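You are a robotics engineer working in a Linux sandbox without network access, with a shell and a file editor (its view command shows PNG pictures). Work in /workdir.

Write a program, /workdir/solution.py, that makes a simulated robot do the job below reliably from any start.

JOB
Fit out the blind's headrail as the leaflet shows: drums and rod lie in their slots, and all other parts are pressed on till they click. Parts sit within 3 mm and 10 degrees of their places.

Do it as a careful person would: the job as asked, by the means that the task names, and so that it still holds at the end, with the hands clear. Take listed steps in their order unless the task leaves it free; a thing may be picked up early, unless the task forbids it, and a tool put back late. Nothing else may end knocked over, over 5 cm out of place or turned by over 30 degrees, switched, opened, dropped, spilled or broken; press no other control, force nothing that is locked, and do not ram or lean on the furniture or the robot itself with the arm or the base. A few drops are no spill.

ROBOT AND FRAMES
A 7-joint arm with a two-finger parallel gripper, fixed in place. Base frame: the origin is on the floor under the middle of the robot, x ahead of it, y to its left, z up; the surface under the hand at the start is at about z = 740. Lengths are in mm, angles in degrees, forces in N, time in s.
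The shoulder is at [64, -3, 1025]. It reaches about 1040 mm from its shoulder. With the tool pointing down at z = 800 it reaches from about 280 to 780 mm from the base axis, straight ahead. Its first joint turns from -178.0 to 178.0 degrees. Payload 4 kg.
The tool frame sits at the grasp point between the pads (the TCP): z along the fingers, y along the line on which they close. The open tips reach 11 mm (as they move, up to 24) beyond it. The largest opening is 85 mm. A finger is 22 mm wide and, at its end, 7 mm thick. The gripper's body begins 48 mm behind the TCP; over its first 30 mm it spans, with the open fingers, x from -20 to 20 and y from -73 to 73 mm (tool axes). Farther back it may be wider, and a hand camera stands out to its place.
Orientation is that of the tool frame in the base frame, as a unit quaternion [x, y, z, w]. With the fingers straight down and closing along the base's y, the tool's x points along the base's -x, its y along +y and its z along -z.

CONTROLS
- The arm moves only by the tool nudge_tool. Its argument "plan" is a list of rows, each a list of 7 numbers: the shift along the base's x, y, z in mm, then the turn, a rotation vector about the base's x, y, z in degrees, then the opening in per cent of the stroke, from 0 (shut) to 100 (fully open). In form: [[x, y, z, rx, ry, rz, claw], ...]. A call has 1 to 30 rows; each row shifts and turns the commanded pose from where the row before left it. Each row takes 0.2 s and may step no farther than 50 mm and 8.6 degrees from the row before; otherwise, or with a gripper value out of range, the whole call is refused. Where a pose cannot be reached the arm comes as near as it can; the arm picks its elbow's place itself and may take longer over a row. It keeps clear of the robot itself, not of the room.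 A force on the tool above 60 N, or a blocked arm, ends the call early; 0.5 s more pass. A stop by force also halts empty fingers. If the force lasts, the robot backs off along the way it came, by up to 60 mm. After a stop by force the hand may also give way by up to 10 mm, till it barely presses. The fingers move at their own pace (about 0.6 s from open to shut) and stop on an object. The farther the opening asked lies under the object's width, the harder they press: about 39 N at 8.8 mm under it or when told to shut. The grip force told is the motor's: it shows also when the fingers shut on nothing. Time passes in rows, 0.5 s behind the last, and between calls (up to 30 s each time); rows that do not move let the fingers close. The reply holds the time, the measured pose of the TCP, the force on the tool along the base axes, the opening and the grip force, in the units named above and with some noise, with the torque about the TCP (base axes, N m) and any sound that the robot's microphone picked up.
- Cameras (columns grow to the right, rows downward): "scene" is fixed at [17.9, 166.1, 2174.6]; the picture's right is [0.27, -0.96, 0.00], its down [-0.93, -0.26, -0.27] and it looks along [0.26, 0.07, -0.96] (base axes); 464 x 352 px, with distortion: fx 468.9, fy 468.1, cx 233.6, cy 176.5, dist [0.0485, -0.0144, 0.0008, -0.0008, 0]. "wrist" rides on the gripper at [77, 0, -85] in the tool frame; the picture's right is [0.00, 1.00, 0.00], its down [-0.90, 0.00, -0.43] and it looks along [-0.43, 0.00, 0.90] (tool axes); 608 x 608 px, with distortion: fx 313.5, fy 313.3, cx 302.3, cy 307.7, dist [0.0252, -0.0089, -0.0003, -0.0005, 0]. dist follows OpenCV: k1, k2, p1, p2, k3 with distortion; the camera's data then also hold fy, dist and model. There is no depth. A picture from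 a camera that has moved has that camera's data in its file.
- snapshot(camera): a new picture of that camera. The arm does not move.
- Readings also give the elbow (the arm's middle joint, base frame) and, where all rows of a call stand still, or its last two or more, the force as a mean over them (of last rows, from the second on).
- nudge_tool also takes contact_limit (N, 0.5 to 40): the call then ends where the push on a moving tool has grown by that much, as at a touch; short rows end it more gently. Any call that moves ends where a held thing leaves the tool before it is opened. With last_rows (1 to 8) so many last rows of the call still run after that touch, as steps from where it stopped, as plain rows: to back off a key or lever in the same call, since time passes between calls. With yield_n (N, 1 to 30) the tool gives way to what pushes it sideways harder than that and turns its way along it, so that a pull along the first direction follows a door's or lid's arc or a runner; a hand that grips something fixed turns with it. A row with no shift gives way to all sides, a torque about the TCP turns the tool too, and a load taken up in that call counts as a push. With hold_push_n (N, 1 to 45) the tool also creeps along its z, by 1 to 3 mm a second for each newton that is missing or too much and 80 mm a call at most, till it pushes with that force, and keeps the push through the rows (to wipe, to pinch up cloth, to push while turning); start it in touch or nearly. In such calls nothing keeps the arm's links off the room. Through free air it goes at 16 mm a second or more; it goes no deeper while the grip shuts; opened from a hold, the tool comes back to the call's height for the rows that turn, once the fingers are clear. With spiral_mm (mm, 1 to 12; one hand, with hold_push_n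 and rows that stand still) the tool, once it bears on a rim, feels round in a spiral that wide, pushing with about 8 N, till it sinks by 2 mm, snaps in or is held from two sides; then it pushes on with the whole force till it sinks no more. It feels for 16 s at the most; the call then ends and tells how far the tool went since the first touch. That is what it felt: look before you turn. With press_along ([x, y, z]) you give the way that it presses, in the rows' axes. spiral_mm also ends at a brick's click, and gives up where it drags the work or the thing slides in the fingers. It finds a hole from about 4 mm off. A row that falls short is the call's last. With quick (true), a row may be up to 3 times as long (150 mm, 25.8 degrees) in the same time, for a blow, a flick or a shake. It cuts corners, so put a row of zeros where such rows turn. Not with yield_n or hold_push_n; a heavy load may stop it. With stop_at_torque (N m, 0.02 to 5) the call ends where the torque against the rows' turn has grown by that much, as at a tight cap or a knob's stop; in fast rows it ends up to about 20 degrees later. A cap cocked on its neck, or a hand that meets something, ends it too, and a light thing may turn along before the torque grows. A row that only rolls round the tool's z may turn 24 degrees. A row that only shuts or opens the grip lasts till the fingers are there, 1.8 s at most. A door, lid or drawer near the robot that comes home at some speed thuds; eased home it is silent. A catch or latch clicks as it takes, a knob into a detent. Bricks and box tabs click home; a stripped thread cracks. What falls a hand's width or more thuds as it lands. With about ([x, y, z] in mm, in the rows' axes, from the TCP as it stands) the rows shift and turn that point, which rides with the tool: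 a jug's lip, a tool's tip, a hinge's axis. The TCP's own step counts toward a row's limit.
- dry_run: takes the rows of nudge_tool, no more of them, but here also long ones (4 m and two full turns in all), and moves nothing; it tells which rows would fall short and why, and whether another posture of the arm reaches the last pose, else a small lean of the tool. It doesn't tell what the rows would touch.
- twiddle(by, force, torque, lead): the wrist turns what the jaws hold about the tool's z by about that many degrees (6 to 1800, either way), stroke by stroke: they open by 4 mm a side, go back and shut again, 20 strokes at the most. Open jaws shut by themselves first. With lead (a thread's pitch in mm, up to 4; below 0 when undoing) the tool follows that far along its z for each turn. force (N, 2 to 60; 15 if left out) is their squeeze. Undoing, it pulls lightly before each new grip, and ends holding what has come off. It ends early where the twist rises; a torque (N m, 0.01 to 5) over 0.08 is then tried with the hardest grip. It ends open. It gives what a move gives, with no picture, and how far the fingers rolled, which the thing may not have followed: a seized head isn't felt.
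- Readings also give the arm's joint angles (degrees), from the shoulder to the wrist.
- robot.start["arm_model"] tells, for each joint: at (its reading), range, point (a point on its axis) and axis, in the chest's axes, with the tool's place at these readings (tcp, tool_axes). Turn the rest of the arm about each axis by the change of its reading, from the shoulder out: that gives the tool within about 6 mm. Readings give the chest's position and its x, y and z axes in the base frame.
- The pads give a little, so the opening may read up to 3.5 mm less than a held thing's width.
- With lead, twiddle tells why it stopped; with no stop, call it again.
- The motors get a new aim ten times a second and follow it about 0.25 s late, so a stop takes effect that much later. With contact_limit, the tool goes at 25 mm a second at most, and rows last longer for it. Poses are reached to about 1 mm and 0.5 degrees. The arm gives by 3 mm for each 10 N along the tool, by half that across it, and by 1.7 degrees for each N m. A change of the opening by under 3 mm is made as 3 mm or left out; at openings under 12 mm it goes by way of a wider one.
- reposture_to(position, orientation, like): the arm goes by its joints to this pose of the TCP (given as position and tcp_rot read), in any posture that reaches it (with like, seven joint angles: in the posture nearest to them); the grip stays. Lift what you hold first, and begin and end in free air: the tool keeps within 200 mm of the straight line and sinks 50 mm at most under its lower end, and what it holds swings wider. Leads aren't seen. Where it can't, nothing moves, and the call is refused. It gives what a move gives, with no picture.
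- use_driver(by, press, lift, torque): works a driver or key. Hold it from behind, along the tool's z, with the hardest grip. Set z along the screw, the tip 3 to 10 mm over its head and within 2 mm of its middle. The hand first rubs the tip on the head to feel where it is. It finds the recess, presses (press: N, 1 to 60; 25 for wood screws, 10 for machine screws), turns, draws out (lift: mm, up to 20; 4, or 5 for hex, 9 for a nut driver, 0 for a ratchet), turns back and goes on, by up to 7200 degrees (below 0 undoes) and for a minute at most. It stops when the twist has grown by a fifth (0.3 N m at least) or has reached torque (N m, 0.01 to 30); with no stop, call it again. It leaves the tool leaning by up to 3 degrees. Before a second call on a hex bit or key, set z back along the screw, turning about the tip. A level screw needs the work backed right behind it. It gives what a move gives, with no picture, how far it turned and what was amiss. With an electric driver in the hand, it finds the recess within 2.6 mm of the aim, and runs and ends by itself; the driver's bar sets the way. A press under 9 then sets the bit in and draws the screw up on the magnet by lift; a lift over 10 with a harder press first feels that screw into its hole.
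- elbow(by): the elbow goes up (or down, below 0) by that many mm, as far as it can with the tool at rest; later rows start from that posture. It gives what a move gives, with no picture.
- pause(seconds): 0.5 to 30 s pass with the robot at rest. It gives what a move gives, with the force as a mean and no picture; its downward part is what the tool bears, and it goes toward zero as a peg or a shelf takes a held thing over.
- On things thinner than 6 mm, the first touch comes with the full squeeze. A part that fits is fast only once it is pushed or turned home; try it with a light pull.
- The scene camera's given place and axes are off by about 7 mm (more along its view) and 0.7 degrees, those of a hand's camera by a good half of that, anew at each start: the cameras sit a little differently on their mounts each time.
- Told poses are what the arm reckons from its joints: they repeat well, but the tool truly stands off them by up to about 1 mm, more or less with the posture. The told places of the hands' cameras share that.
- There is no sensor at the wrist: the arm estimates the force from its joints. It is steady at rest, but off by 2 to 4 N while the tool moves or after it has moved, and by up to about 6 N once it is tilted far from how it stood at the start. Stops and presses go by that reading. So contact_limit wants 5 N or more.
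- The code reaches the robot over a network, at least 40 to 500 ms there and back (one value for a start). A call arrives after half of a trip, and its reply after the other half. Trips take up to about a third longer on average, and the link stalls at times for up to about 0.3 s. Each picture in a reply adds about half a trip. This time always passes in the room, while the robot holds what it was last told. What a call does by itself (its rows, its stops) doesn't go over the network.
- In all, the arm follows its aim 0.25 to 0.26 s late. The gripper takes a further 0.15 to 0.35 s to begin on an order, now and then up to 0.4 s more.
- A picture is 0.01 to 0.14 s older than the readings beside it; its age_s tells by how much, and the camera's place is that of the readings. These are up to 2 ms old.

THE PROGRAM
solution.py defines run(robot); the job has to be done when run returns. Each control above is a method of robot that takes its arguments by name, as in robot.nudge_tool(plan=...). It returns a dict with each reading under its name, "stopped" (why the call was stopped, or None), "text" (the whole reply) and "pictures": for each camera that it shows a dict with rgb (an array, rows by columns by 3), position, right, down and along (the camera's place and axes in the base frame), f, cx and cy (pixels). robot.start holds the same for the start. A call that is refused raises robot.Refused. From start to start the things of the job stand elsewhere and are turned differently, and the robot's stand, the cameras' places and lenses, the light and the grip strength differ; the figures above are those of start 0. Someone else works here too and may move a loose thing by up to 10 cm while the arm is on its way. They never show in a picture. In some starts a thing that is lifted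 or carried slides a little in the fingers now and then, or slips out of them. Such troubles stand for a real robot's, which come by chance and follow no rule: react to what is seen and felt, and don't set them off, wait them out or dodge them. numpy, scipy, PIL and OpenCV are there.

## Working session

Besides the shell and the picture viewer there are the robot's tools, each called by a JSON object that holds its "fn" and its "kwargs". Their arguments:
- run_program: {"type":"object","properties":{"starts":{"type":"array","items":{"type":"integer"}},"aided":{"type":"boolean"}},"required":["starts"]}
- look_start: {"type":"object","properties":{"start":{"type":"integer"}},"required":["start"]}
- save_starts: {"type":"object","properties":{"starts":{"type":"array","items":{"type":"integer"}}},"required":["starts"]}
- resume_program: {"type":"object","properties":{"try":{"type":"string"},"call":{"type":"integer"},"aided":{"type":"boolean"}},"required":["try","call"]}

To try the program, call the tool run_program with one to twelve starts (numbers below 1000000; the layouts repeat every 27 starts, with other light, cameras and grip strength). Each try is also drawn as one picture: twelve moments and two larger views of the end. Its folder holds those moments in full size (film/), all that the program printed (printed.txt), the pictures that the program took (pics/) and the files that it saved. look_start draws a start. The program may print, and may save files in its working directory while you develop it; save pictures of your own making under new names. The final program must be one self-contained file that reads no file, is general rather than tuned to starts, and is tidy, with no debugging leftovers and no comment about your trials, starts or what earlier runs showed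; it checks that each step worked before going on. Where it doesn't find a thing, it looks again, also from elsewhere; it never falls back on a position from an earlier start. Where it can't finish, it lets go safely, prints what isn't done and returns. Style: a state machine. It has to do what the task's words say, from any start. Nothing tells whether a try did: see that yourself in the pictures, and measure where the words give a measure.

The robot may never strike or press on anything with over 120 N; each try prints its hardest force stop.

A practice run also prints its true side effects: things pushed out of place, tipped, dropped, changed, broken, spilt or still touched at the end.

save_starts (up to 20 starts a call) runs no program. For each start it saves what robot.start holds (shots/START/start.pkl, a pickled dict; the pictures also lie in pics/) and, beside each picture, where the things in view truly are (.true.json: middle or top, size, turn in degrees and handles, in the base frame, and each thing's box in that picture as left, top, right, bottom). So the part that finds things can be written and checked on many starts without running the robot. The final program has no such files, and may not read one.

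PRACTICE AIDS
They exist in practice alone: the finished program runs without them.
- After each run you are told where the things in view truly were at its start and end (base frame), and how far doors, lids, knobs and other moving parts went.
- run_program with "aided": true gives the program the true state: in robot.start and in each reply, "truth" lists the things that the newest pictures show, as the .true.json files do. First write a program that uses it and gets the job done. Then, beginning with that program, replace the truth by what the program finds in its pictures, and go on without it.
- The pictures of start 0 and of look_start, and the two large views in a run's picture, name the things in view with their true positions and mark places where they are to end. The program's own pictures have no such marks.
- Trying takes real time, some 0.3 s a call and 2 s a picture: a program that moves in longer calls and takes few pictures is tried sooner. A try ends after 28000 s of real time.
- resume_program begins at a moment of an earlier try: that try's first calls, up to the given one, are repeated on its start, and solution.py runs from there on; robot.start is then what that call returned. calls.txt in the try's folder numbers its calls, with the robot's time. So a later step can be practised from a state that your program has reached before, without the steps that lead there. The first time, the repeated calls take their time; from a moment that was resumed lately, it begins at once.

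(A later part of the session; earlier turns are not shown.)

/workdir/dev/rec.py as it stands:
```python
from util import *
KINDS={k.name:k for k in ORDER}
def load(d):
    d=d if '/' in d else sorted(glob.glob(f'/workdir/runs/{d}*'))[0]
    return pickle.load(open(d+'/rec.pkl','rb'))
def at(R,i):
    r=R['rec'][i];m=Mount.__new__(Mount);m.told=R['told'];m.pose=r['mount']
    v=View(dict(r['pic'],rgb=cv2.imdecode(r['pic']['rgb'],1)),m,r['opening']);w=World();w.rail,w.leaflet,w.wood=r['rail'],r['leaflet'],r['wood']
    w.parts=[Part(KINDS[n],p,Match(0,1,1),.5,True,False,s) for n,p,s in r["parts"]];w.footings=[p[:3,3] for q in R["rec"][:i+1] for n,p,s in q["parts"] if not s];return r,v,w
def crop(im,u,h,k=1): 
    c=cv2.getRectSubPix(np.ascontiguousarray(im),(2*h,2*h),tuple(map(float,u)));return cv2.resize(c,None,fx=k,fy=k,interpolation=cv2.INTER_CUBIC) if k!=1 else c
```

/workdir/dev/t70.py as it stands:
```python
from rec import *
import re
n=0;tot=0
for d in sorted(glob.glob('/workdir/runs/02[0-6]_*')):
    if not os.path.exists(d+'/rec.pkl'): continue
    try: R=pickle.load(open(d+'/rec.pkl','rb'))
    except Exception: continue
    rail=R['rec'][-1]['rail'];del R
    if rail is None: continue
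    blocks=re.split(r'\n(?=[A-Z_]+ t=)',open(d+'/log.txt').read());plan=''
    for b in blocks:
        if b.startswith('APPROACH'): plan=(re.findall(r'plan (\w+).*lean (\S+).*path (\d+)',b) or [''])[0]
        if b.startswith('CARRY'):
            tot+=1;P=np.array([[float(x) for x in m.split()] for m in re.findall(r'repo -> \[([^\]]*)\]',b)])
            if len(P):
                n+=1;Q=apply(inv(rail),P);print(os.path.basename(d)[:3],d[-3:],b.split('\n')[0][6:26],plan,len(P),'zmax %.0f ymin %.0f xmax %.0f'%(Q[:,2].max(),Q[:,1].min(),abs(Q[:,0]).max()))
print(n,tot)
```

{"fn": "run_program", "kwargs": {"starts": [122,128,137,214,211,218,219], "aided": true}}

```text
start 122: the program ran to its end; ended at 1862 s after 974 calls; force stops 0; side effects: none; picture: runs/034_start122/film.png
truly, at the start (base frame, mm): ladder drum middle [420.0, 191.0, 753.0], turned -46.0 degrees; ladder drum middle [543.0, 169.0, 753.0], turned -15.0 degrees; ladder drum middle [562.0, 75.0, 753.0], turned -180.0 degrees; tilt rod middle [518.0, 475.0, 759.0], turned -45.0 degrees; drum cradle middle [151.0, 583.0, 755.0], turned -70.0 degrees; drum cradle middle [215.0, 697.0, 755.0], turned -36.0 degrees; drum cradle middle [475.0, 450.0, 755.0], turned 107.0 degrees; tilt gear middle [211.0, 525.0, 755.0], turned -172.0 degrees; cord lock middle [772.0, 177.0, 756.0], turned -152.0 degrees; drum clip middle [267.0, 632.0, 752.0], turned -132.0 degrees; drum clip middle [348.0, 381.0, 752.0], turned 131.0 degrees; drum clip middle [232.0, 785.0, 752.0], turned -154.0 degrees; end brace middle [394.0, 297.0, 747.0], turned 122.0 degrees; end brace middle [194.0, 403.0, 747.0], turned 134.0 degrees; valance hook middle [849.0, 328.0, 750.0], turned -85.0 degrees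; valance hook middle [359.0, 237.0, 750.0], turned -42.0 degrees
truly, at the end (base frame, mm): ladder drum middle [333.0, 509.0, 780.0], turned -45.0 degrees; ladder drum middle [442.0, 400.0, 780.0], turned -45.0 degrees; ladder drum middle [552.0, 290.0, 780.0], turned 135.0 degrees; tilt rod middle [434.0, 408.0, 779.0], turned -45.0 degrees; drum cradle middle [442.0, 400.0, 773.0], turned -45.0 degrees; drum cradle middle [552.0, 290.0, 773.0], turned -45.0 degrees; drum cradle middle [332.0, 509.0, 773.0], turned 135.0 degrees; tilt gear middle [285.0, 556.0, 781.0], turned -45.0 degrees; cord lock middle [600.0, 241.0, 781.0], turned -45.0 degrees; drum clip middle [442.0, 400.0, 792.0], turned -45.0 degrees; drum clip middle [333.0, 509.0, 792.0], turned -45.0 degrees; drum clip middle [552.0, 290.0, 792.0], turned -45.0 degrees; end brace middle [632.0, 209.0, 782.0], turned 135.0 degrees; end brace middle [252.0, 590.0, 782.0], turned -45.0 degrees; valance hook middle [556.0, 238.0, 793.0], turned -45.0 degrees; valance hook middle [280.0, 514.0, 793.0], turned -45.0 degrees
left 0 troubles 0 cpu 275 MB 457

start 128: the program ran to its end; ended at 1960 s after 958 calls; force stops 0; side effects: none; picture: runs/034_start128/film.png
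truly, at the start (base frame, mm): ladder drum middle [351.0, 174.0, 753.0], turned 123.0 degrees; ladder drum middle [296.0, 345.0, 753.0], turned -81.0 degrees; ladder drum middle [291.0, 212.0, 753.0], turned -166.0 degrees; tilt rod middle [447.0, 475.0, 759.0], turned -45.0 degrees; drum cradle middle [114.0, 787.0, 755.0], turned -2.0 degrees; drum cradle middle [364.0, 316.0, 755.0], turned -156.0 degrees; drum cradle middle [91.0, 588.0, 755.0], turned -171.0 degrees; tilt gear middle [231.0, 663.0, 755.0], turned -81.0 degrees; cord lock middle [658.0, 253.0, 756.0], turned -11.0 degrees; drum clip middle [385.0, 473.0, 752.0], turned 92.0 degrees; drum clip middle [145.0, 486.0, 752.0], turned -128.0 degrees; drum clip middle [216.0, 805.0, 752.0], turned 130.0 degrees; end brace middle [236.0, 397.0, 747.0], turned -169.0 degrees; end brace middle [119.0, 393.0, 747.0], turned -154.0 degrees; valance hook middle [823.0, 173.0, 750.0], turned 41.0 degrees; valance hook middle [446.0, 176.0, 750.0], turned 118.0 degrees
truly, at the end (base frame, mm): ladder drum middle [481.0, 290.0, 780.0], turned 135.0 degrees; ladder drum middle [261.0, 510.0, 780.0], turned -45.0 degrees; ladder drum middle [372.0, 399.0, 780.0], turned 135.0 degrees; tilt rod middle [362.0, 409.0, 779.0], turned -45.0 degrees; drum cradle middle [481.0, 290.0, 773.0], turned -45.0 degrees; drum cradle middle [371.0, 400.0, 773.0], turned 135.0 degrees; drum cradle middle [262.0, 509.0, 773.0], turned 135.0 degrees; tilt gear middle [214.0, 556.0, 781.0], turned -45.0 degrees; cord lock middle [530.0, 241.0, 781.0], turned -45.0 degrees; drum clip middle [372.0, 399.0, 792.0], turned -45.0 degrees; drum clip middle [261.0, 510.0, 792.0], turned -45.0 degrees; drum clip middle [481.0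, 290.0, 792.0], turned -45.0 degrees; end brace middle [181.0, 590.0, 782.0], turned -45.0 degrees; end brace middle [561.0, 209.0, 782.0], turned -45.0 degrees; valance hook middle [485.0, 238.0, 793.0], turned -45.0 degrees; valance hook middle [210.0, 514.0, 793.0], turned -45.0 degrees
left 0 troubles 0 cpu 294 MB 457

start 137: the program ran to its end; ended at 2110 s after 1014 calls; force stops 0; side effects: none; picture: runs/034_start137/film.png
truly, at the start (base frame, mm): ladder drum middle [314.0, -169.0, 753.0], turned 109.0 degrees; ladder drum middle [430.0, -6.0, 753.0], turned -134.0 degrees; ladder drum middle [372.0, -287.0, 753.0], turned 124.0 degrees; tilt rod middle [602.0, -80.0, 759.0], turned -90.0 degrees; drum cradle middle [384.0, 226.0, 755.0], turned -46.0 degrees; drum cradle middle [347.0, 67.0, 755.0], turned -77.0 degrees; drum cradle middle [282.0, -73.0, 755.0], turned 132.0 degrees; tilt gear middle [625.0, 320.0, 755.0], turned -23.0 degrees; cord lock middle [659.0, -358.0, 756.0], turned -37.0 degrees; drum clip middle [294.0, 213.0, 752.0], turned 83.0 degrees; drum clip middle [588.0, 406.0, 752.0], turned 158.0 degrees; drum clip middle [537.0, 247.0, 752.0], turned 14.0 degrees; end brace middle [428.0, -360.0, 747.0], turned 50.0 degrees; end brace middle [364.0, -451.0, 747.0], turned -17.0 degrees; valance hook middle [381.0, -196.0, 750.0], turned 163.0 degrees; valance hook middle [283.0, -300.0, 750.0], turned -89.0 degrees
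truly, at the end (base frame, mm): ladder drum middle [495.0, -80.0, 780.0], turned 90.0 degrees; ladder drum middle [496.0, 76.0, 780.0], turned -90.0 degrees; ladder drum middle [495.0, -235.0, 780.0], turned 90.0 degrees; tilt rod middle [495.0, -67.0, 779.0], turned -90.0 degrees; drum cradle middle [495.0, -235.0, 773.0], turned -90.0 degrees; drum cradle middle [495.0, 75.0, 773.0], turned -90.0 degrees; drum cradle middle [495.0, -80.0, 773.0], turned 90.0 degrees; tilt gear middle [495.0, 142.0, 781.0], turned -90.0 degrees; cord lock middle [495.0, -304.0, 781.0], turned 90.0 degrees; drum clip middle [495.0, -235.0, 792.0], turned 90.0 degrees; drum clip middle [495.0, -80.0, 792.0], turned -90.0 degrees; drum clip middle [496.0, 76.0, 792.0], turned 90.0 degrees; end brace middle [495.0, 189.0, 782.0], turned -90.0 degrees; end brace middle [495.0, -349.0, 782.0], turned 90.0 degrees; valance hook middle [461.0, 115.0, 793.0], turned -90.0 degrees; valance hook middle [462.0, -30.0, 793.0], turned -90.0 degrees
left 0 troubles 4 cpu 303 MB 457

start 214: the program ran to its end; ended at 2095 s after 1049 calls; force stops 0; side effects: none; picture: runs/034_start214/film.png
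truly, at the start (base frame, mm): ladder drum middle [365.0, -432.0, 753.0], turned 70.0 degrees; ladder drum middle [562.0, -468.0, 753.0], turned -33.0 degrees; ladder drum middle [545.0, -341.0, 753.0], turned 26.0 degrees; tilt rod middle [602.0, -80.0, 759.0], turned -90.0 degrees; drum cradle middle [655.0, 249.0, 755.0], turned 141.0 degrees; drum cradle middle [600.0, 367.0, 755.0], turned 114.0 degrees; drum cradle middle [299.0, 13.0, 755.0], turned 20.0 degrees; tilt gear middle [543.0, 242.0, 755.0], turned -126.0 degrees; cord lock middle [643.0, -563.0, 756.0], turned 72.0 degrees; drum clip middle [316.0, 188.0, 752.0], turned 173.0 degrees; drum clip middle [430.0, 232.0, 752.0], turned 96.0 degrees; drum clip middle [434.0, 145.0, 752.0], turned -33.0 degrees; end brace middle [412.0, -46.0, 747.0], turned 26.0 degrees; end brace middle [372.0, -217.0, 747.0], turned -19.0 degrees; valance hook middle [496.0, -513.0, 750.0], turned -147.0 degrees; valance hook middle [567.0, -400.0, 750.0], turned -5.0 degrees
truly, at the end (base frame, mm): ladder drum middle [495.0, 76.0, 780.0], turned 90.0 degrees; ladder drum middle [495.0, -79.0, 780.0], turned -90.0 degrees; ladder drum middle [495.0, -234.0, 780.0], turned 90.0 degrees; tilt rod middle [495.0, -66.0, 779.0], turned -90.0 degrees; drum cradle middle [495.0, -80.0, 773.0], turned 90.0 degrees; drum cradle middle [495.0, -235.0, 773.0], turned 90.0 degrees; drum cradle middle [495.0, 75.0, 773.0], turned 90.0 degrees; tilt gear middle [495.0, 142.0, 781.0], turned -90.0 degrees; cord lock middle [495.0, -304.0, 781.0], turned -90.0 degrees; drum clip middle [495.0, -79.0, 792.0], turned -90.0 degrees; drum clip middle [495.0, 76.0, 792.0], turned -90.0 degrees; drum clip middle [495.0, -234.0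, 792.0], turned 90.0 degrees; end brace middle [495.0, -349.0, 782.0], turned -90.0 degrees; end brace middle [495.0, 189.0, 782.0], turned 90.0 degrees; valance hook middle [462.0, -275.0, 793.0], turned -90.0 degrees; valance hook middle [461.0, 115.0, 793.0], turned -90.0 degrees
left 0 troubles 3 cpu 308 MB 457

start 211: the program ran to its end; ended at 2065 s after 976 calls; force stops 0; side effects: none; picture: runs/034_start211/film.png
truly, at the start (base frame, mm): ladder drum middle [451.0, 145.0, 753.0], turned 128.0 degrees; ladder drum middle [378.0, 225.0, 753.0], turned 175.0 degrees; ladder drum middle [353.0, 346.0, 753.0], turned 160.0 degrees; tilt rod middle [518.0, 404.0, 759.0], turned -45.0 degrees; drum cradle middle [300.0, 287.0, 755.0], turned 61.0 degrees; drum cradle middle [134.0, 468.0, 755.0], turned -64.0 degrees; drum cradle middle [250.0, 434.0, 755.0], turned 32.0 degrees; tilt gear middle [187.0, 538.0, 755.0], turned -13.0 degrees; cord lock middle [745.0, 189.0, 756.0], turned -84.0 degrees; drum clip middle [268.0, 574.0, 752.0], turned -158.0 degrees; drum clip middle [309.0, 781.0, 752.0], turned -34.0 degrees; drum clip middle [99.0, 620.0, 752.0], turned 79.0 degrees; end brace middle [176.0, 358.0, 747.0], turned -148.0 degrees; end brace middle [76.0, 403.0, 747.0], turned -140.0 degrees; valance hook middle [701.0, 54.0, 750.0], turned 121.0 degrees; valance hook middle [529.0, -19.0, 750.0], turned -33.0 degrees
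truly, at the end (base frame, mm): ladder drum middle [552.0, 219.0, 780.0], turned 135.0 degrees; ladder drum middle [443.0, 329.0, 780.0], turned 135.0 degrees; ladder drum middle [332.0, 439.0, 780.0], turned 135.0 degrees; tilt rod middle [433.0, 338.0, 779.0], turned -45.0 degrees; drum cradle middle [332.0, 438.0, 773.0], turned 135.0 degrees; drum cradle middle [442.0, 329.0, 773.0], turned -45.0 degrees; drum cradle middle [552.0, 219.0, 773.0], turned -45.0 degrees; tilt gear middle [285.0, 486.0, 781.0], turned -45.0 degrees; cord lock middle [600.0, 170.0, 781.0], turned -45.0 degrees; drum clip middle [332.0, 439.0, 792.0], turned -45.0 degrees; drum clip middle [552.0, 219.0, 792.0], turned -45.0 degrees; drum clip middle [443.0, 329.0, 792.0], turned -45.0 degrees; end brace middle [252.0, 519.0, 782.0], turned -45.0 degrees; end brace middle [632.0, 139.0, 782.0], turned -45.0 degrees; valance hook middle [383.0, 340.0, 793.0], turned -45.0 degrees; valance hook middle [280.0, 443.0, 793.0], turned -45.0 degrees
left 0 troubles 0 cpu 315 MB 458

start 218: the program ran to its end; ended at 2079 s after 938 calls; force stops 0; side effects: none; picture: runs/034_start218/film.png
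truly, at the start (base frame, mm): ladder drum middle [313.0, -169.0, 753.0], turned 109.0 degrees; ladder drum middle [430.0, -6.0, 753.0], turned -134.0 degrees; ladder drum middle [372.0, -287.0, 753.0], turned 124.0 degrees; tilt rod middle [602.0, -80.0, 759.0], turned -90.0 degrees; drum cradle middle [384.0, 225.0, 755.0], turned -46.0 degrees; drum cradle middle [347.0, 67.0, 755.0], turned -77.0 degrees; drum cradle middle [282.0, -73.0, 755.0], turned 132.0 degrees; tilt gear middle [625.0, 320.0, 755.0], turned -23.0 degrees; cord lock middle [658.0, -359.0, 756.0], turned -37.0 degrees; drum clip middle [294.0, 212.0, 752.0], turned 83.0 degrees; drum clip middle [589.0, 405.0, 752.0], turned 158.0 degrees; drum clip middle [537.0, 247.0, 752.0], turned 14.0 degrees; end brace middle [428.0, -360.0, 747.0], turned 50.0 degrees; end brace middle [364.0, -451.0, 747.0], turned -17.0 degrees; valance hook middle [381.0, -196.0, 750.0], turned 163.0 degrees; valance hook middle [283.0, -300.0, 750.0], turned -89.0 degrees
truly, at the end (base frame, mm): ladder drum middle [495.0, -79.0, 780.0], turned 90.0 degrees; ladder drum middle [496.0, 75.0, 780.0], turned -90.0 degrees; ladder drum middle [496.0, -236.0, 780.0], turned 90.0 degrees; tilt rod middle [495.0, -66.0, 779.0], turned -90.0 degrees; drum cradle middle [495.0, -235.0, 773.0], turned -90.0 degrees; drum cradle middle [495.0, 75.0, 773.0], turned -91.0 degrees; drum cradle middle [495.0, -80.0, 773.0], turned 90.0 degrees; tilt gear middle [495.0, 142.0, 781.0], turned -90.0 degrees; cord lock middle [495.0, -304.0, 781.0], turned 90.0 degrees; drum clip middle [495.0, -79.0, 792.0], turned 90.0 degrees; drum clip middle [496.0, -236.0, 792.0], turned -90.0 degrees; drum clip middle [496.0, 75.0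, 792.0], turned 90.0 degrees; end brace middle [495.0, 189.0, 782.0], turned -90.0 degrees; end brace middle [495.0, -349.0, 782.0], turned 90.0 degrees; valance hook middle [461.0, 115.0, 793.0], turned -90.0 degrees; valance hook middle [461.0, -275.0, 793.0], turned -90.0 degrees
left 0 troubles 0 cpu 292 MB 457

start 219: the program ran to its end; ended at 2222 s after 1079 calls; force stops 0; side effects: none; picture: runs/034_start219/film.png
truly, at the start (base frame, mm): ladder drum middle [350.0, -396.0, 753.0], turned -117.0 degrees; ladder drum middle [-94.0, -349.0, 753.0], turned 100.0 degrees; ladder drum middle [92.0, -383.0, 753.0], turned -111.0 degrees; tilt rod middle [270.0, -552.0, 759.0], turned -180.0 degrees; drum cradle middle [361.0, -297.0, 755.0], turned 168.0 degrees; drum cradle middle [297.0, -279.0, 755.0], turned 7.0 degrees; drum cradle middle [307.0, -496.0, 755.0], turned 91.0 degrees; tilt gear middle [742.0, -441.0, 755.0], turned 113.0 degrees; cord lock middle [-115.0, -433.0, 756.0], turned 39.0 degrees; drum clip middle [531.0, -586.0, 752.0], turned 52.0 degrees; drum clip middle [563.0, -395.0, 752.0], turned 83.0 degrees; drum clip middle [610.0, -483.0, 752.0], turned -45.0 degrees; end brace middle [428.0, -282.0, 747.0], turned -104.0 degrees; end brace middle [126.0, -287.0, 747.0], turned -56.0 degrees; valance hook middle [205.0, -383.0, 750.0], turned 122.0 degrees; valance hook middle [-15.0, -410.0, 750.0], turned -153.0 degrees
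truly, at the end (base frame, mm): ladder drum middle [116.0, -445.0, 780.0], turned -180.0 degrees; ladder drum middle [271.0, -445.0, 780.0], turned 180.0 degrees; ladder drum middle [426.0, -445.0, 780.0], turned -180.0 degrees; tilt rod middle [282.0, -445.0, 779.0], turned 180.0 degrees; drum cradle middle [115.0, -445.0, 773.0], turned -180.0 degrees; drum cradle middle [270.0, -445.0, 773.0], turned 0.0 degrees; drum cradle middle [425.0, -445.0, 773.0], turned -180.0 degrees; tilt gear middle [492.0, -445.0, 781.0], turned -180.0 degrees; cord lock middle [46.0, -445.0, 781.0], turned 0.0 degrees; drum clip middle [271.0, -445.0, 792.0], turned 0.0 degrees; drum clip middle [426.0, -445.0, 792.0], turned -180.0 degrees; drum clip middle [116.0, -445.0, 792.0], turned -180.0 degrees; end brace middle [539.0, -445.0, 782.0], turned 0.0 degrees; end brace middle [1.0, -445.0, 782.0], turned 0.0 degrees; valance hook middle [465.0, -411.0, 793.0], turned 180.0 degrees; valance hook middle [320.0, -411.0, 793.0], turned -180.0 degrees
left 0 troubles 7 cpu 432 MB 457
```

```bash
cd /workdir/dev && export OMP_NUM_THREADS=1 && sed -i "s/02\[0-6\]_\*/034_*/" t70.py && python3 t70.py; cd ..; for d in runs/034_start*; do echo == $d $(grep -c repo $d/log.txt) repos $(grep -c REFUSED $d/log.txt) refused $(grep -c "short" $d/log.txt) short; grep -n "NO DIRECT" $d/log.txt | cut -c1-160; grep -nE "^(drum|tilt|cord|ladder|end|valance|start|Not)" $d/log.txt; done; for d in runs/033_start*; do echo == $d $(grep -c repo $d/log.txt) repos $(grep -c REFUSED $d/log.txt) refused $(grep -c "short" $d/log.txt) short; done
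```

```text
0 227
== runs/034_start122 41 repos 0 refused 0 short
== runs/034_start128 53 repos 0 refused 0 short
== runs/034_start137 46 repos 0 refused 0 short
158:drum cradle: it slipped out of the fingers
696:drum clip: it slipped out of the fingers
1346:valance hook: it slipped out of the fingers
== runs/034_start211 39 repos 0 refused 0 short
== runs/034_start214 45 repos 0 refused 0 short
233:tilt gear: it slipped out of the fingers
463:ladder drum: it slipped out of the fingers
== runs/034_start218 53 repos 0 refused 0 short
== runs/034_start219 47 repos 0 refused 0 short
431:ladder drum: the fingers met something on their way down
571:ladder drum: the fingers met something on their way down
592:ladder drum: the fingers met something on their way down
613:ladder drum: the fingers met something on their way down
634:ladder drum: the fingers met something on their way down
656:ladder drum: the fingers met something on their way down
678:ladder drum: the fingers met something on their way down
== runs/033_start122 85 repos 4 refused 1 short
== runs/033_start126 133 repos 2 refused 2 short
== runs/033_start128 119 repos 6 refused 5 short
== runs/033_start137 93 repos 4 refused 3 short
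```

```bash
cd /workdir && sed -n 408,436p runs/034_start219/log.txt | cut -c1-220; echo ...; sed -n 545,720p runs/034_start219/log.txt | cut -c1-220 | grep -vE "^(CHOOSE|RECOVER)"
```

```text
    282 [0.0 0.0 47.1 0.0 0.0 0.0] c44 -> [47.2 -443.9 850.3] F[-0.3 -2.0 0.2] o37.7 
VERIFY t=643 cord lock (223.5, 0, 18)
    pic 58
  rail [-0.5 -0.3 -0.2 -0.0 -0.0 0.0]
  verify [-0.6 1.1 -0.4 0.4 -0.3 -0.1] support 0.90 179
CHOOSE t=643 cord lock (223.5, 0, 18)
EXAMINE t=643 ladder drum (-155, 0, 26.2)
    284 [286.8 70.1 8.4 14.2 4.6 37.0] c44 -> [334.3 -374.4 858.2] F[-0.3 -0.6 -0.5] o37.7 
    pic 59
    286 [-54.9 -15.0 -22.7 -28.6 -9.6 93.9] c44 -> [278.2 -388.0 835.0] F[-1.8 -2.5 1.1] o37.7 
    pic 60
  study True ladder drum  at [-79.5 -49.5 14.4] up [-0.0 0.0 1.0] was [-0.0 0.0 1.0] moved 0.7 edges 0.78 colour 0.98
CHOOSE t=650 ladder drum (-155, 0, 26.2)
APPROACH t=650 ladder drum (-155, 0, 26.2)
    288 [0.0 0.0 0.0 0.0 0.0 0.0] c39 -> [278.2 -388.2 835.3] F[-1.9 -2.6 1.2] o32.9 
    289 [75.0 0.1 7.1 7.8 32.1 21.6] c39 -> [353.6 -387.6 842.0] F[-0.8 -1.6 -0.4] o32.9 
    pic 61
  plan table axis [0.0 -1.0 -0.0] lean 15>15 tip [1.5 0.0 17.7] w27.1 slack 6 flat edges 0.88 path 5
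  cpu 13
GRASP t=670 ladder drum (-155, 0, 26.2)
    291 [-0.1 -0.8 0.0 -0.1 0.2 0.2] c39 -> [353.5 -389.6 842.1] F[-0.2 -1.9 -0.7] o32.9 
    292 [-0.0 0.4 -18.0 -0.0 0.0 -0.1] c39 -> [354.0 -388.9 823.5] F[0.0 -1.2 -0.3] o32.9 
    293 [-0.2 0.2 -43.6 -0.0 0.0 -0.1] c39 -> [353.3 -389.5 782.7] F[-3.2 0.0 8.3] o32.9 
ladder drum: the fingers met something on their way down
RECOVER t=676 ladder drum (-155, 0, 26.2)
    294 [0.0 0.0 60.9 0.0 0.0 0.0] c39 -> [353.3 -388.6 840.9] F[-0.1 -1.5 -1.5] o32.9 
CHOOSE t=677 ladder drum (-155, 0, 26.2)
EXAMINE t=677 ladder drum (-155, 0, 26.2)
    295 [-312.6 -23.5 3.2 20.0 -3.8 -59.5] c39 -> [41.4 -412.8 843.9] F[0.2 -2.2 0.5] o32.9 
...
    366 [-0.1 0.0 -14.9 -0.0 -0.0 0.0] c0 -> [271.2 -445.7 801.8] F[-0.5 -2.0 4.9] o37.9 
    367 [0.0 0.0 0.0 0.0 0.0 0.0] c52 -> [271.1 -445.6 801.9] F[-1.4 -1.8 1.1] o43.9 
    368 [0.0 0.0 10.0 0.0 0.0 0.0] c52 -> [270.8 -445.2 809.6] F[-1.4 -1.5 -0.3] o43.9 
    369 [0.0 0.0 28.5 0.0 0.0 0.0] c52 -> [271.3 -445.6 837.8] F[-1.3 -2.0 -0.5] o43.9 
VERIFY t=817 ladder drum (0, 0, 26.2)
    pic 78
  rail [-0.3 0.1 -0.4 -0.0 -0.0 0.0]
  verify [0.3 -0.5 1.7 1.0 -0.1 -0.3] support 0.85 260
EXAMINE t=817 ladder drum (155, 0, 26.2)
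    371 [63.0 71.4 20.4 13.3 4.3 36.8] c52 -> [333.9 -373.8 857.7] F[-1.3 -0.3 0.0] o43.9 
    pic 79
    373 [-54.3 -15.7 -22.2 -28.5 -9.1 93.8] c52 -> [279.6 -390.4 836.6] F[-0.6 -4.0 0.8] o43.9 
    pic 80
  study True ladder drum  at [-79.7 -49.6 14.4] up [-0.0 0.0 1.0] was [-0.0 0.0 1.0] moved 0.8 edges 0.79 colour 0.98
APPROACH t=824 ladder drum (155, 0, 26.2)
    375 [0.0 0.0 0.0 0.0 0.0 0.0] c39 -> [279.4 -390.4 836.5] F[-0.4 -3.7 0.8] o33.1 
    376 [73.8 2.6 5.5 8.1 31.8 21.7] c39 -> [353.6 -387.5 841.5] F[0.5 -2.5 0.9] o33.1 
    pic 81
  plan table axis [0.0 -1.0 -0.0] lean 15>15 tip [1.5 0.0 17.7] w27.1 slack 6 flat edges 0.88 path 5
  cpu 13
GRASP t=843 ladder drum (155, 0, 26.2)
    378 [-0.1 -0.4 0.0 0.1 -0.0 -0.0] c39 -> [353.3 -387.5 841.8] F[0.4 -2.5 0.7] o33.1 
    379 [0.1 -0.1 -17.5 -0.0 0.0 -0.0] c39 -> [353.2 -388.2 823.8] F[1.0 -0.6 1.5] o33.1 
    380 [0.1 0.1 -43.7 -0.0 0.0 -0.0] c39 -> [353.1 -388.5 782.4] F[-1.4 -1.9 6.3] o33.1 
ladder drum: the fingers met something on their way down
    381 [0.0 0.0 61.0 0.0 0.0 0.0] c39 -> [353.7 -388.2 840.8] F[-0.5 -1.7 0.2] o33.1 
EXAMINE t=850 ladder drum (155, 0, 26.2)
    382 [-31.1 -58.1 3.2 21.0 1.8 -27.5] c39 -> [322.8 -446.8 845.0] F[0.4 -1.4 0.1] o33.1 
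    pic 82
    384 [-43.5 57.9 -9.5 -36.0 -27.3 -0.0] c39 -> [278.7 -389.4 835.0] F[-0.6 -3.0 -0.5] o33.1 
    pic 83
  study True ladder drum  at [-79.9 -49.1 14.4] up [-0.0 0.0 1.0] was [-0.0 0.0 1.0] moved 0.4 edges 0.81 colour 0.97
APPROACH t=856 ladder drum (155, 0, 26.2)
    386 [0.0 0.0 0.0 0.0 0.0 0.0] c39 -> [278.7 -389.4 835.0] F[-0.6 -3.1 -0.6] o33.1 
    387 [74.9 1.1 7.1 9.8 -22.1 -150.5] c39 -> [354.7 -389.3 841.6] F[-0.8 -1.3 -0.2] o33.1 
    pic 84
  plan table axis [0.0 1.0 0.0] lean 15>15 tip [1.5 0.0 17.7] w27.1 slack 6 flat edges 0.93 path 5
  cpu 13
GRASP t=878 ladder drum (155, 0, 26.2)
    389 [-1.4 0.5 0.0 -0.2 -0.0 0.2] c39 -> [353.9 -388.7 841.5] F[-0.5 -1.2 0.2] o33.1 
    390 [-0.2 -0.0 -17.5 -0.1 0.0 0.1] c39 -> [352.4 -388.3 824.5] F[-1.0 -2.6 0.4] o33.1 
    391 [0.3 -0.2 -44.0 0.1 -0.1 0.0] c39 -> [352.3 -388.9 782.4] F[0.0 0.0 4.2] o33.1 
ladder drum: the fingers met something on their way down
    392 [0.0 0.0 61.1 0.0 0.0 0.0] c39 -> [352.9 -388.5 842.1] F[0.1 -1.4 -0.5] o33.1 
EXAMINE t=885 ladder drum (155, 0, 26.2)
    393 [53.9 5.6 2.8 20.9 1.8 -27.7] c39 -> [406.7 -383.4 844.7] F[-1.6 -0.1 -0.1] o33.1 
    pic 85
    395 [-42.8 57.7 -9.4 -35.7 -27.1 -0.0] c39 -> [362.6 -325.7 835.4] F[-0.9 -2.6 1.2] o33.1 
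    pic 86
  study True ladder drum  at [-79.4 -48.9 14.4] up [-0.0 0.0 1.0] was [-0.0 0.0 1.0] moved 0.4 edges 0.85 colour 0.98
APPROACH t=891 ladder drum (155, 0, 26.2)
    397 [0.0 0.0 0.0 0.0 0.0 0.0] c39 -> [362.9 -325.7 835.5] F[-0.9 -2.5 1.1] o33.1 
    398 [-9.5 -62.8 6.7 7.8 32.1 22.0] c39 -> [353.5 -388.5 841.9] F[-0.8 -3.2 -0.8] o33.1 
    pic 87
  plan table axis [0.0 1.0 0.0] lean 15>15 tip [1.5 0.0 17.7] w27.1 slack 6 flat edges 0.90 path 5
  cpu 11
GRASP t=908 ladder drum (155, 0, 26.2)
    400 [0.0 -0.4 0.0 0.2 0.1 -0.1] c39 -> [353.5 -389.7 841.7] F[-1.0 -3.2 -0.3] o33.1 
    401 [0.0 0.2 -17.8 -0.1 -0.1 -0.0] c39 -> [353.3 -388.9 824.2] F[-1.7 -1.9 -0.8] o33.1 
    402 [0.1 -0.0 -43.9 -0.1 -0.1 -0.0] c39 -> [353.4 -389.1 782.5] F[-1.3 -1.4 5.4] o33.1 
ladder drum: the fingers met something on their way down
    403 [0.0 0.0 61.0 0.0 0.0 0.0] c39 -> [353.5 -388.3 841.7] F[-0.6 -2.4 -0.6] o33.1 
EXAMINE t=915 ladder drum (155, 0, 26.2)
    404 [-39.7 -15.7 13.4 24.6 2.2 105.3] c39 -> [313.2 -405.3 855.2] F[0.6 -0.5 -0.9] o33.1 
    pic 88
    406 [-33.9 15.5 -19.7 -35.2 -18.6 53.2] c39 -> [279.3 -389.6 835.5] F[-0.8 -2.1 1.6] o33.1 
    pic 89
  study True ladder drum  at [-79.7 -49.8 14.4] up [-0.0 0.0 1.0] was [-0.0 0.0 1.0] moved 1.3 edges 0.78 colour 0.97
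APPROACH t=926 ladder drum (155, 0, 26.2)
    408 [0.0 0.0 0.0 0.0 0.0 0.0] c39 -> [279.3 -389.6 835.6] F[-0.7 -2.1 1.6] o33.1 
    409 [76.2 5.9 6.3 -4.8 -37.7 -142.5] c39 -> [355.5 -384.5 842.2] F[-0.2 -1.9 -0.4] o33.1 
    pic 90
  plan table axis [0.0 1.0 0.0] lean 45>45 tip [-4.5 0.0 18.8] w27.1 slack 6 flat edges 0.93 path 5
  cpu 11
GRASP t=946 ladder drum (155, 0, 26.2)
    411 [-0.1 -0.3 0.0 -0.2 0.1 -0.0] c39 -> [355.6 -384.4 842.3] F[0.2 -2.1 -0.7] o33.1 
    412 [-0.1 -0.1 -18.4 0.0 -0.1 -0.0] c39 -> [354.8 -384.2 823.1] F[-2.0 -1.5 -0.5] o33.1 
    413 [0.2 -0.2 -48.2 0.1 -0.1 -0.0] c39 -> [355.1 -384.4 781.8] F[-1.1 -1.2 -0.3] o33.1 stopped in row 13: the force on the tool changed by as much as was asked; the commanded po
ladder drum: the fingers met something on their way down
    414 [0.0 0.0 60.0 0.0 0.0 0.0] c39 -> [354.9 -384.1 842.0] F[-1.0 -2.0 -1.0] o33.1 
EXAMINE t=954 ladder drum (155, 0, 26.2)
    415 [13.0 21.2 13.6 56.4 -5.9 20.5] c39 -> [368.3 -362.8 855.4] F[-1.0 -0.7 -0.7] o33.1 
    pic 91
    417 [-78.4 -23.5 -4.8 -17.0 2.1 116.9] c39 -> [290.3 -386.5 849.9] F[0.4 -1.9 0.7] o33.1 
    418 [-10.8 -3.2 -15.1 -1.5 -2.3 16.1] c39 -> [279.6 -389.7 835.4] F[-1.5 -3.7 1.7] o33.1 
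    pic 92
  study True ladder drum  at [-79.6 -49.7 14.4] up [-0.0 0.0 1.0] was [-0.0 0.0 1.0] moved 0.9 edges 0.84 colour 0.98
APPROACH t=965 ladder drum (155, 0, 26.2)
    420 [0.0 0.0 0.0 0.0 0.0 0.0] c39 -> [279.4 -389.6 835.3] F[-1.8 -3.6 1.2] o33.1 
    421 [75.7 5.9 6.4 -4.9 -37.6 -142.4] c39 -> [354.7 -384.1 841.2] F[-1.4 -1.0 -1.1] o33.1 
    pic 93
  plan table axis [0.0 1.0 0.0] lean 45>45 tip [-4.5 0.0 18.8] w27.1 slack 6 flat edges 0.92 path 5
  cpu 13
GRASP t=988 ladder drum (155, 0, 26.2)
    423 [0.9 -0.6 0.0 -0.1 -0.0 -0.0] c39 -> [355.5 -384.5 841.5] F[-1.8 -1.2 -1.5] o33.1 
    424 [0.0 -0.1 -17.5 -0.0 -0.0 -0.0] c39 -> [355.3 -384.9 824.2] F[-1.2 -0.9 0.1] o33.1 
    425 [0.1 0.1 -48.6 -0.0 -0.0 -0.0] c39 -> [355.8 -384.6 781.8] F[0.0 -1.4 1.2] o33.1 stopped in row 13: the force on the tool changed by as much as was asked; the commanded po
ladder drum: the fingers met something on their way down
    426 [0.0 0.0 59.9 0.0 0.0 0.0] c39 -> [355.1 -384.3 841.5] F[-0.6 -2.5 -1.3] o33.1 
EXAMINE t=996 ladder drum (155, 0, 26.2)
    427 [-21.7 10.5 17.0 56.8 4.9 64.3] c39 -> [333.5 -374.0 858.3] F[-0.8 -0.8 0.3] o33.1 
    pic 94
    429 [-54.1 -15.5 -22.8 -28.3 -9.4 94.0] c39 -> [280.1 -390.1 834.8] F[-1.2 -1.5 -0.6] o33.1 
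    pic 95
  study True ladder drum  at [-79.8 -49.7 14.4] up [-0.0 0.0 1.0] was [-0.0 0.0 1.0] moved 0.8 edges 0.79 colour 0.98
APPROACH t=1005 ladder drum (155, 0, 26.2)
    431 [0.0 0.0 0.0 0.0 0.0 0.0] c39 -> [280.1 -390.2 834.9] F[-1.2 -1.5 -0.7] o33.1 
    432 [74.6 9.1 6.9 -10.2 -45.1 -134.1] c39 -> [355.1 -380.7 841.1] F[-1.5 -1.3 -1.3] o33.1 
    433 [2.6 0.3 -2.5 -2.2 -0.1 -4.6] c39 -> [357.6 -380.9 838.7] F[-2.0 -1.8 -0.5] o33.1 
    pic 96
  plan table axis [0.0 1.0 0.0] lean 60>60 tip [-4.7 0.0 20.9] w27.1 slack 6 flat edges 0.92 path 5
  cpu 14
GRASP t=1030 ladder drum (155, 0, 26.2)
    435 [-0.4 -0.6 0.0 0.1 0.2 -0.1] c39 -> [357.0 -381.3 838.5] F[-1.6 -2.6 0.0] o33.1 
    436 [0.1 -0.0 -17.4 -0.1 -0.0 -0.0] c39 -> [357.6 -381.0 821.4] F[-1.6 -2.5 -0.4] o33.1 
    437 [-0.1 -0.1 -48.7 -0.1 -0.0 -0.0] c39 -> [358.3 -381.1 779.6] F[-2.3 -1.0 -0.9] o33.1 stopped in row 13: the force on the tool changed by as much as was asked; the commanded po
ladder drum: the fingers met something on their way down
    438 [0.0 0.0 59.5 0.0 0.0 0.0] c39 -> [357.7 -380.9 838.8] F[-1.3 -1.8 -0.5] o33.1 
EXAMINE t=1037 ladder drum (155, 0, 26.2)
    439 [-34.5 -63.6 9.9 36.4 25.0 156.9] c39 -> [322.2 -445.4 848.7] F[-1.1 -2.6 -0.3] o33.1 
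    440 [-1.2 -2.2 -4.0 -0.7 1.9 5.4] c39 -> [321.3 -446.8 845.1] F[0.1 -1.6 -0.7] o33.1 
    pic 97
    442 [-42.0 57.4 -9.6 -35.8 -27.3 0.0] c39 -> [280.4 -389.3 835.6] F[0.4 -3.6 -0.4] o33.1 
    pic 98
  study True ladder drum  at [-80.2 -49.2 14.4] up [-0.0 0.0 1.0] was [-0.0 0.0 1.0] moved 0.5 edges 0.82 colour 0.98
APPROACH t=1048 ladder drum (155, 0, 26.2)
    444 [0.0 0.0 0.0 0.0 0.0 0.0] c43 -> [280.0 -389.7 835.7] F[0.4 -3.7 -0.2] o36.0 
    445 [79.7 11.9 1.0 19.8 22.5 23.1] c43 -> [360.3 -377.3 836.1] F[-0.8 -3.4 0.1] o36.0 
    pic 99
  plan table axis [-0.0 -1.0 0.0] lean 0>0 tip [20.0 -0.5 16.6] w27.3 slack 9 PINCH edges 0.86 path 5
  cpu 16
GRASP t=1072 ladder drum (155, 0, 26.2)
    447 [-0.7 -0.3 0.0 -0.1 -0.0 -0.1] c43 -> [359.4 -378.6 836.5] F[-0.6 -2.9 0.0] o36.0 
    448 [0.1 0.3 -31.7 -0.0 -0.0 -0.0] c43 -> [359.5 -377.3 804.8] F[-0.1 -1.7 0.8] o36.0 
    449 [0.0 -0.1 -24.6 -0.0 -0.0 -0.1] c43 -> [359.2 -377.8 779.6] F[-0.2 -0.9 -0.1] o36.0 
    450 [0.0 0.0 0.0 0.0 0.0 0.0] c0 -> [359.4 -377.8 780.3] F[-0.3 -0.6 -0.1] o27.1 
    451 [0.0 0.0 3.0 0.0 0.0 0.0] c0 -> [359.3 -377.9 783.8] F[-0.6 -0.8 -0.5] o27.1 
    452 [0.0 2.5 3.0 0.0 0.0 0.0] c0 -> [359.5 -375.0 786.2] F[-0.5 -0.9 -0.5] o27.1 
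    453 [0.0 0.0 74.2 0.0 0.0 0.0] c0 -> [359.2 -375.0 860.6] F[0.1 -1.1 -1.4] o27.1 
CARRY t=1082 ladder drum (155, 0, 26.2)
    454 [-42.4 68.2 -2.0 0.0 0.2 0.2] c0 -> [316.6 -306.8 858.4] F[0.2 -2.0 0.0] o27.1 
    pic 100
  track [-0.4 -0.0 -0.1 0.7 -0.1 -0.3] edges 0.78 colour 0.93
SET_DOWN t=1084 ladder drum (155, 0, 26.2)
    456 [0.3 -0.1 0.0 0.1 0.0 0.0] c0 -> [316.7 -306.9 858.2] F[0.1 -2.0 0.0] o27.1 
    457 [0.1 0.0 -72.1 0.0 -0.0 0.0] c0 -> [317.6 -307.3 786.4] F[-0.7 -1.8 -1.1] o27.1 
    458 [-0.2 0.2 -7.5 -0.0 -0.0 0.0] c0 -> [317.3 -306.8 780.5] F[-0.3 -1.8 -0.5] o27.1 stopped in row 6: the force on the tool changed by as much as was asked; the commanded pos
    459 [0.0 0.0 0.0 0.0 0.0 0.0] c0 -> [317.3 -306.9 780.5] F[-0.2 -1.7 -0.6] o27.1 
    460 [0.0 0.0 0.0 0.0 0.0 0.0] c51 -> [317.3 -306.9 780.5] F[-0.2 -1.8 -1.0] o42.7 
    461 [0.0 0.0 10.0 0.0 0.0 0.0] c51 -> [317.1 -307.2 790.5] F[0.0 -1.8 -0.6] o42.7 
    462 [0.0 0.0 45.2 0.0 0.0 0.0] c51 -> [317.0 -306.6 835.9] F[0.7 -1.2 -0.5] o42.7 
    pic 101
EXAMINE t=1097 ladder drum (155, 0, 26.2)
    464 [-36.3 -69.5 9.0 10.0 11.2 -21.9] c51 -> [280.5 -376.7 844.3] F[-0.5 -0.8 0.2] o42.7 
    pic 102
```

```bash
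cd /workdir/dev && export OMP_NUM_THREADS=1 && cat util.py | head -60; cat ../src/00_head.py | sed -n 1,101p; sed -n 95,239p ../src/10_shapes.py
```

```text
import sys,json,pickle,glob,os,time
sys.path.insert(0,'/workdir/dev')
from sol import *
import sol
np.set_printoptions(precision=2,suppress=True,linewidth=160)
def loadpic(path):
    p=json.load(open(path.replace('.png','.json')));p['rgb']=cv2.imread(path)[:,:,::-1].copy();return p
def start(n): return pickle.load(open(f'/workdir/shots/{n}/start.pkl','rb'))
def tool0(s):
    m=s['arm_model'];T=np.eye(4);a=np.array(m['tool_axes']);return frame(np.add(m['tcp'],s['chest position']),a[2],a[0])
def overlay(view,bodies,k=1,col=(0,255,0),img=None,others=(),gamma=1):
    o=img if img is not None else cv2.resize((255*(view.rgb[:,:,::-1]/255)**gamma).astype(np.uint8),None,fx=k,fy=k,interpolation=cv2.INTER_CUBIC)
    for sh,T in bodies:
        e=Edges(view,sh,T,others)
        if len(e):
            for u in (e.place(T)[1]+.5)*k-.5: cv2.circle(o,tuple(int(round(a*8)) for a in u),5 if k<2 else 8,col,-1,cv2.LINE_AA,3)
    return o
def sheet(ims,cols,path='/workdir/tmp/a.png'):
    h=max(i.shape[0] for i in ims);w=max(i.shape[1] for i in ims)
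    ims=[cv2.copyMakeBorder(i,0,h-i.shape[0],0,w-i.shape[1],0) for i in ims]
    while len(ims)%cols: ims.append(np.zeros_like(ims[0]))
    cv2.imwrite(path,np.vstack([np.hstack(ims[i:i+cols]) for i in range(0,len(ims),cols)]))
def label(im,t,at=(4,16),col=(0,255,255),s=.5):
    im=np.ascontiguousarray(im);cv2.putText(im,str(t),at,0,s,(0,0,0),3);cv2.putText(im,str(t),at,0,s,col,1);return im
SETS=sorted(glob.glob('/workdir/runs/00[78]_start*'),key=lambda d:int(d.split('start')[1]))
def dataset(d):
    D=pickle.load(open(d+'/data.pkl','rb'));m=Mount.__new__(Mount);m.told=D['told'];m.pose=D['mount']
    D['views']=[View(p,m,o) for p,t,o in D['log']];D['truth']=[t for p,t,o in D['log']];D['n']=int(d.split('start')[1]);return D
def topdown(v,T,x0,x1,y0,y1,z,k=2):
    P=grid(np.arange(y1,y0,-1/k),np.arange(x0,x1,1/k),[z])[:,[1,0,2]].reshape(len(np.arange(y1,y0,-1/k)),-1,3)
    return read(np.ascontiguousarray(v.rgb[:,:,::-1]),v.project(apply(T,P)),cv2.INTER_CUBIC)
"""Fit out a blind's headrail.

The program finds the rail, calibrates the hand camera on the rail and the finger pads, and
surveys the table. It then fits the parts in the leaflet's order: each is stood upright if it
lies otherwise, taken from above, lined up with its seat by sight, put in and checked.

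Lengths are in mm, angles in degrees, and poses are 4 x 4 matrices in the base frame.
The rail's frame has its origin on the table under the rail's middle, x from the TILT end to
the LOCK end and y to the back. A part's frame has the same axes when it sits in the rail, and
its origin in the middle of its underside.
"""
import collections
import enum
import functools
import itertools
from dataclasses import astuple, dataclass, replace

import cv2
import numpy as np
from numpy.linalg import inv, norm
from scipy.spatial import ConvexHull
from scipy.spatial.transform import Rotation

TABLE = 740.0
X, Y, Z = np.eye(3)


class Trouble(Exception):
    """A step did not work out."""


# ------------------------------------------------------------------------------------ geometry

def unit(v):
    v = np.asarray(v, float)
    return v / norm(v, axis=-1, keepdims=True)


def shift(*offset):
    pose = np.eye(4)
    pose[:3, 3] = np.hstack(offset)
    return pose


def turn(vector):
    """The pose that turns by a rotation vector."""
    pose = np.eye(4)
    pose[:3, :3] = cv2.Rodrigues(np.radians(np.asarray(vector, float)))[0]
    return pose


def frame(origin, z, x):
    """The pose with this z axis and an x axis as near as possible to the given one."""
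    z = unit(z)
    x = unit(x - z * np.dot(x, z))
    pose = shift(origin)
    pose[:3, :3] = np.c_[x, np.cross(z, x), z]
    return pose


def apply(pose, points):
    return np.asarray(points, float) @ pose[:3, :3].T + pose[:3, 3]


def raised(pose, height):
    return shift(0, 0, height) @ pose


def twist(step):
    """The pose for a shift and a rotation vector, given as six numbers."""
    return shift(step[:3]) @ turn(step[3:])


def difference(start, end):
    """The shift and the rotation vector from one pose to another, in their common axes."""
    rotation = Rotation.from_matrix(end[:3, :3] @ start[:3, :3].T)
    return np.r_[end[:3, 3] - start[:3, 3], rotation.as_rotvec(degrees=True)]


def moved(pose, way):
    """A pose after a shift and a turn about its own origin, given as in difference()."""
    return shift(way[:3]) @ turned(pose, way[3:], pose[:3, 3])


def turned(pose, vector, point):
    """A pose after a turn about a point."""
    return shift(point) @ turn(vector) @ shift(-point) @ pose


def angle_between(a, b):
    return np.degrees(np.arccos(np.clip(np.dot(unit(a), unit(b)), -1, 1)))


def span(low, high, step):
    """Evenly spaced values from low to high, at most a step apart."""
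    return np.linspace(low, high, int(np.ceil((high - low) / step - 1e-9)) + 1)


def grid(*axes):
    return np.stack(np.meshgrid(*axes, indexing='ij'), -1).reshape(-1, len(axes))

    def daylight(self):
        """Directions all round, and how much light each point of the surface gets from each."""
        points, normals = self.surface
        ways = unit(np.array([w for w in grid(*[(-1, -0.4, 0.4, 1)] * 3) if abs(w).max() == 1]))
        return ways, np.array([np.maximum(normals @ way, 0) * ~self.hides(points, 1e4 * way) for way in ways])

    def contains(self, points):
        return np.any([(points @ p[:, :3].T + p[:, 3]).max(1) < 0 for p in self.planes], axis=0)

    def hides(self, points, eye):
        """Which points the shape hides from an eye, all in the shape's frame."""
        length = norm(eye - points, axis=1)
        ways = (eye - points) / length[:, None]
        hidden = np.zeros(len(points), bool)
        near = norm(np.cross(self.centre - points, ways), axis=1) < self.radius
        points, ways, length = points[near], ways[near], length[near]
        for planes in self.planes if near.any() else ():
            rate = planes[:, :3] @ ways.T
            rate[abs(rate) < 1e-9] = 1e-9
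            reach = -(planes[:, :3] @ points.T + planes[:, 3:] + 0.02) / rate
            enter = np.where(rate < 0, reach, 0).max(0)
            hidden[near] |= enter + 0.02 < np.where(rate > 0, reach, length).min(0)
        return hidden


def cradle_shape():
    horn = prism([(8.2, 14.4), (24.35, 14.4), (24.35, 30.1), (9.5, 30.1), (8.2, 28)], 13.55, 17)
    wall = [box(13.55, 17, -24.35, 24.35, 3.6, 14.4)] + mirrored([horn], 1)
    return Shape([box(-17, 17, -24.35, 24.35, 0, 3.6)] + mirrored(wall, 0))


def gear_shape():
    foot = [(-23.2, 0), (23.2, 0), (24.5, 1.2), (24.5, 18.7), (-24.5, 18.7), (-24.5, 1.2)]
    cheek = [(3.5, 18.7), (24.5, 18.7), (24.5, 46), (5.05, 46), (3.5, 44)]
    return Shape([prism(foot, -14.95, 14.95), box(-14.95, -10.3, -3.5, 3.5, 18.7, 44.8)]
                 + mirrored([prism(cheek, -14.95, 14.95)], 1))


def lock_shape():
    return Shape([box(-15.9, 15.9, -24.35, 24.35, 0, 29.9)]
                 + mirrored([box(-15.9, 15.9, 12.8, 24.35, 29.9, 45.7)], 1),
                 trim=mirrored([prism(ring(4, 8, 38.2), -12.8, 12.8, 1)], 0))


def drum_shape():
    def slotted(radius, flat, ridge, mouth, low, high):
        half = [(3.4, -radius), (max(flat, 3.5), -radius), (radius, -flat), (radius, flat), ridge, (3.4, mouth)]
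        return (mirrored([prism(np.add(half, (0, 13.55)), low, high)], 1)
                + [box(low, high, -3.4, 3.4, 13.55 - radius, 10.55)])
    return Shape(slotted(13.55, 5.6, (5.6, 13.5), 11.8, -12.5, 12.5)
                 + mirrored(slotted(7.6, 3.2, (5.05, 7.2), 4.4, 12.5, 18.9), 0))


def clip_shape():
    leg = [(15.3, 0), (16.8, 0), (16.8, 18.25), (13.95, 18.25), (13.95, 1.8)]
    return Shape([box(-11.9, 11.9, -16.8, 16.8, 18.25, 21), box(-11.9, 11.9, -5.9, 5.9, 21, 32.65)]
                 + mirrored([prism(leg, -11.9, 11.9)], 1))


def brace_shape():
    plate = [(-22.7, 0), (22.7, 0), (24.8, 1.9), (24.8, 47.55), (-24.8, 47.55), (-24.8, 1.9)]
    return Shape([prism(plate, -6.9, 6.9)])


def hook_shape():
    leg = [(2.95, 0), (4.9, 0), (4.9, 18), (1.8, 18), (1.8, 1.45)]
    return Shape([box(-9.9, 9.9, -4.9, 4.9, 18, 29.7), box(-9.9, 9.9, -17.95, -4.9, 0, 2.9),
                  box(-9.9, 9.9, -17.95, -15.1, 2.9, 10.75)] + mirrored([prism(leg, -9.9, 9.9)], 1))


RAIL_END, RAIL_INSIDE, RAIL_OUTSIDE, RAIL_FLOOR, RAIL_TOP = 280, 25.8, 28.4, 18, 56.8
DRUM_SEATS, GEAR_SEAT, LOCK_SEAT = (-155, 0, 155), -222, 223.5
BRACE_SEATS, HOOK_SEATS = (-269, 269), (-195, -50, 195)
ROD_STORE = (0, 107, 16)        # where the rod lies when it is on its rests


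def rail_shape():
    """The rail with its ribs and labels, in its holders."""
    pieces = [box(-RAIL_END, RAIL_END, -RAIL_OUTSIDE, RAIL_OUTSIDE, 15, RAIL_FLOOR)]
    pieces += mirrored([box(-RAIL_END, RAIL_END, RAIL_INSIDE, RAIL_OUTSIDE, RAIL_FLOOR, RAIL_TOP)], 1)
    holder = [box(105, 155, -65, 65, 0, 15)] + mirrored([box(105, 155, RAIL_OUTSIDE, 40, 15, 26)], 1)
    pieces += mirrored(holder, 0)
    labels = []
    for seats, half, label in ((DRUM_SEATS, 17, 17), ((GEAR_SEAT,), 15, 15),
                               ((LOCK_SEAT,), 16, 15.5), (BRACE_SEATS, 7, None)):
        for x in seats:
            rib = box(half + 0.4, half + 3, -12, 12, RAIL_FLOOR, RAIL_FLOOR + 7)
            pieces += [piece + X * x for piece in mirrored([rib], 0)]
            if label:
                labels.append(np.array([(x + side * label, RAIL_INSIDE - 0.1, z) for side, z
                                        in ((-1, 41), (1, 41), (1, 53.8), (-1, 53.8))]))
    rib = box(11.4, 13.2, -RAIL_OUTSIDE - 2.5, -RAIL_OUTSIDE, 38, RAIL_TOP)
    pieces += [piece + X * x for x in HOOK_SEATS for piece in mirrored([rib], 0)]
    return Shape(pieces, 3.5, labels)


RAIL = rail_shape()
RESTS = Shape(mirrored([box(142, 158, 90, 130, 0, 16)], 0) + [box(-142, 142, 118, 130, 0, 8)], 3.5)
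LEAFLET = Shape([prism([(0, 0), (150, 263), (300, 0)], -211, 211)], 8)
LEAFLET_SPACE = Shape([prism([(-12, 0), (138, 275), (310, 275), (310, 0)], -222, 222)])


# ------------------------------------------------------------------------------------- gripper

def tip_depth(opening):
    """How far the finger tips stand beyond the TCP."""
    return np.sqrt(57.5 ** 2 - (opening / 2 - 5.7) ** 2) - 33.6


def pad_pieces(opening):
    tip = tip_depth(opening)
    face = np.add([(-11, -37.4), (11, -37.4), (11, -3.4), (8, 0), (-8, 0), (-11, -3.4)], (0, tip))
    return mirrored([prism(face, opening / 2, opening / 2 + 6.8, 1)], 1)


def finger_pieces(opening):
    at = (opening / 2, tip_depth(opening))
    back = np.add([(6.8, -7), (12.5, -13), (14, -21), (6.8, -21)], at)
    knuckle = np.add([(6.8, -20), (14, -20), (30, -46), (6.8, -46)], at)
    return pad_pieces(opening) + mirrored([prism(back, -8, 8), prism(knuckle, -11, 11)], 1)


def link_pieces(opening):
    y, tip = opening / 2, tip_depth(opening)
    inner = [(y + 1, tip - 38), (y + 14, tip - 38), (y + 14, tip - 48), (22, -84), (4, -80)]
    outer = [(y + 14, tip - 38), (y + 32, tip - 46), (63 + y / 5, -58 - y / 2), (62 + y / 5, -94), (22, -94)]
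    return mirrored([prism(inner, -20, 20), prism(outer, -15, 15)], 1) + [prism(ring(38), -140, -62, 2)]


WRIST_AND_CAMERAS = Shape([prism(ring(48), -360, -140, 2), box(38, 102, -25, 25, -125, -70),
                           box(40, 95, -50, 50, -190, -135)])


@functools.lru_cache(maxsize=None)
def gripper_shape(opening):
    """The gripper in the tool's frame."""
    return Shape(finger_pieces(opening) + link_pieces(opening) + WRIST_AND_CAMERAS.pieces[:1])


@functools.lru_cache(maxsize=None)
def gripper_skin(opening):
    """Points on the fingers, and points on the rest of the hand."""
    return (Shape(finger_pieces(opening)).skin(3),
            np.vstack([Shape(link_pieces(opening)).skin(6), WRIST_AND_CAMERAS.skin(14)]))
```

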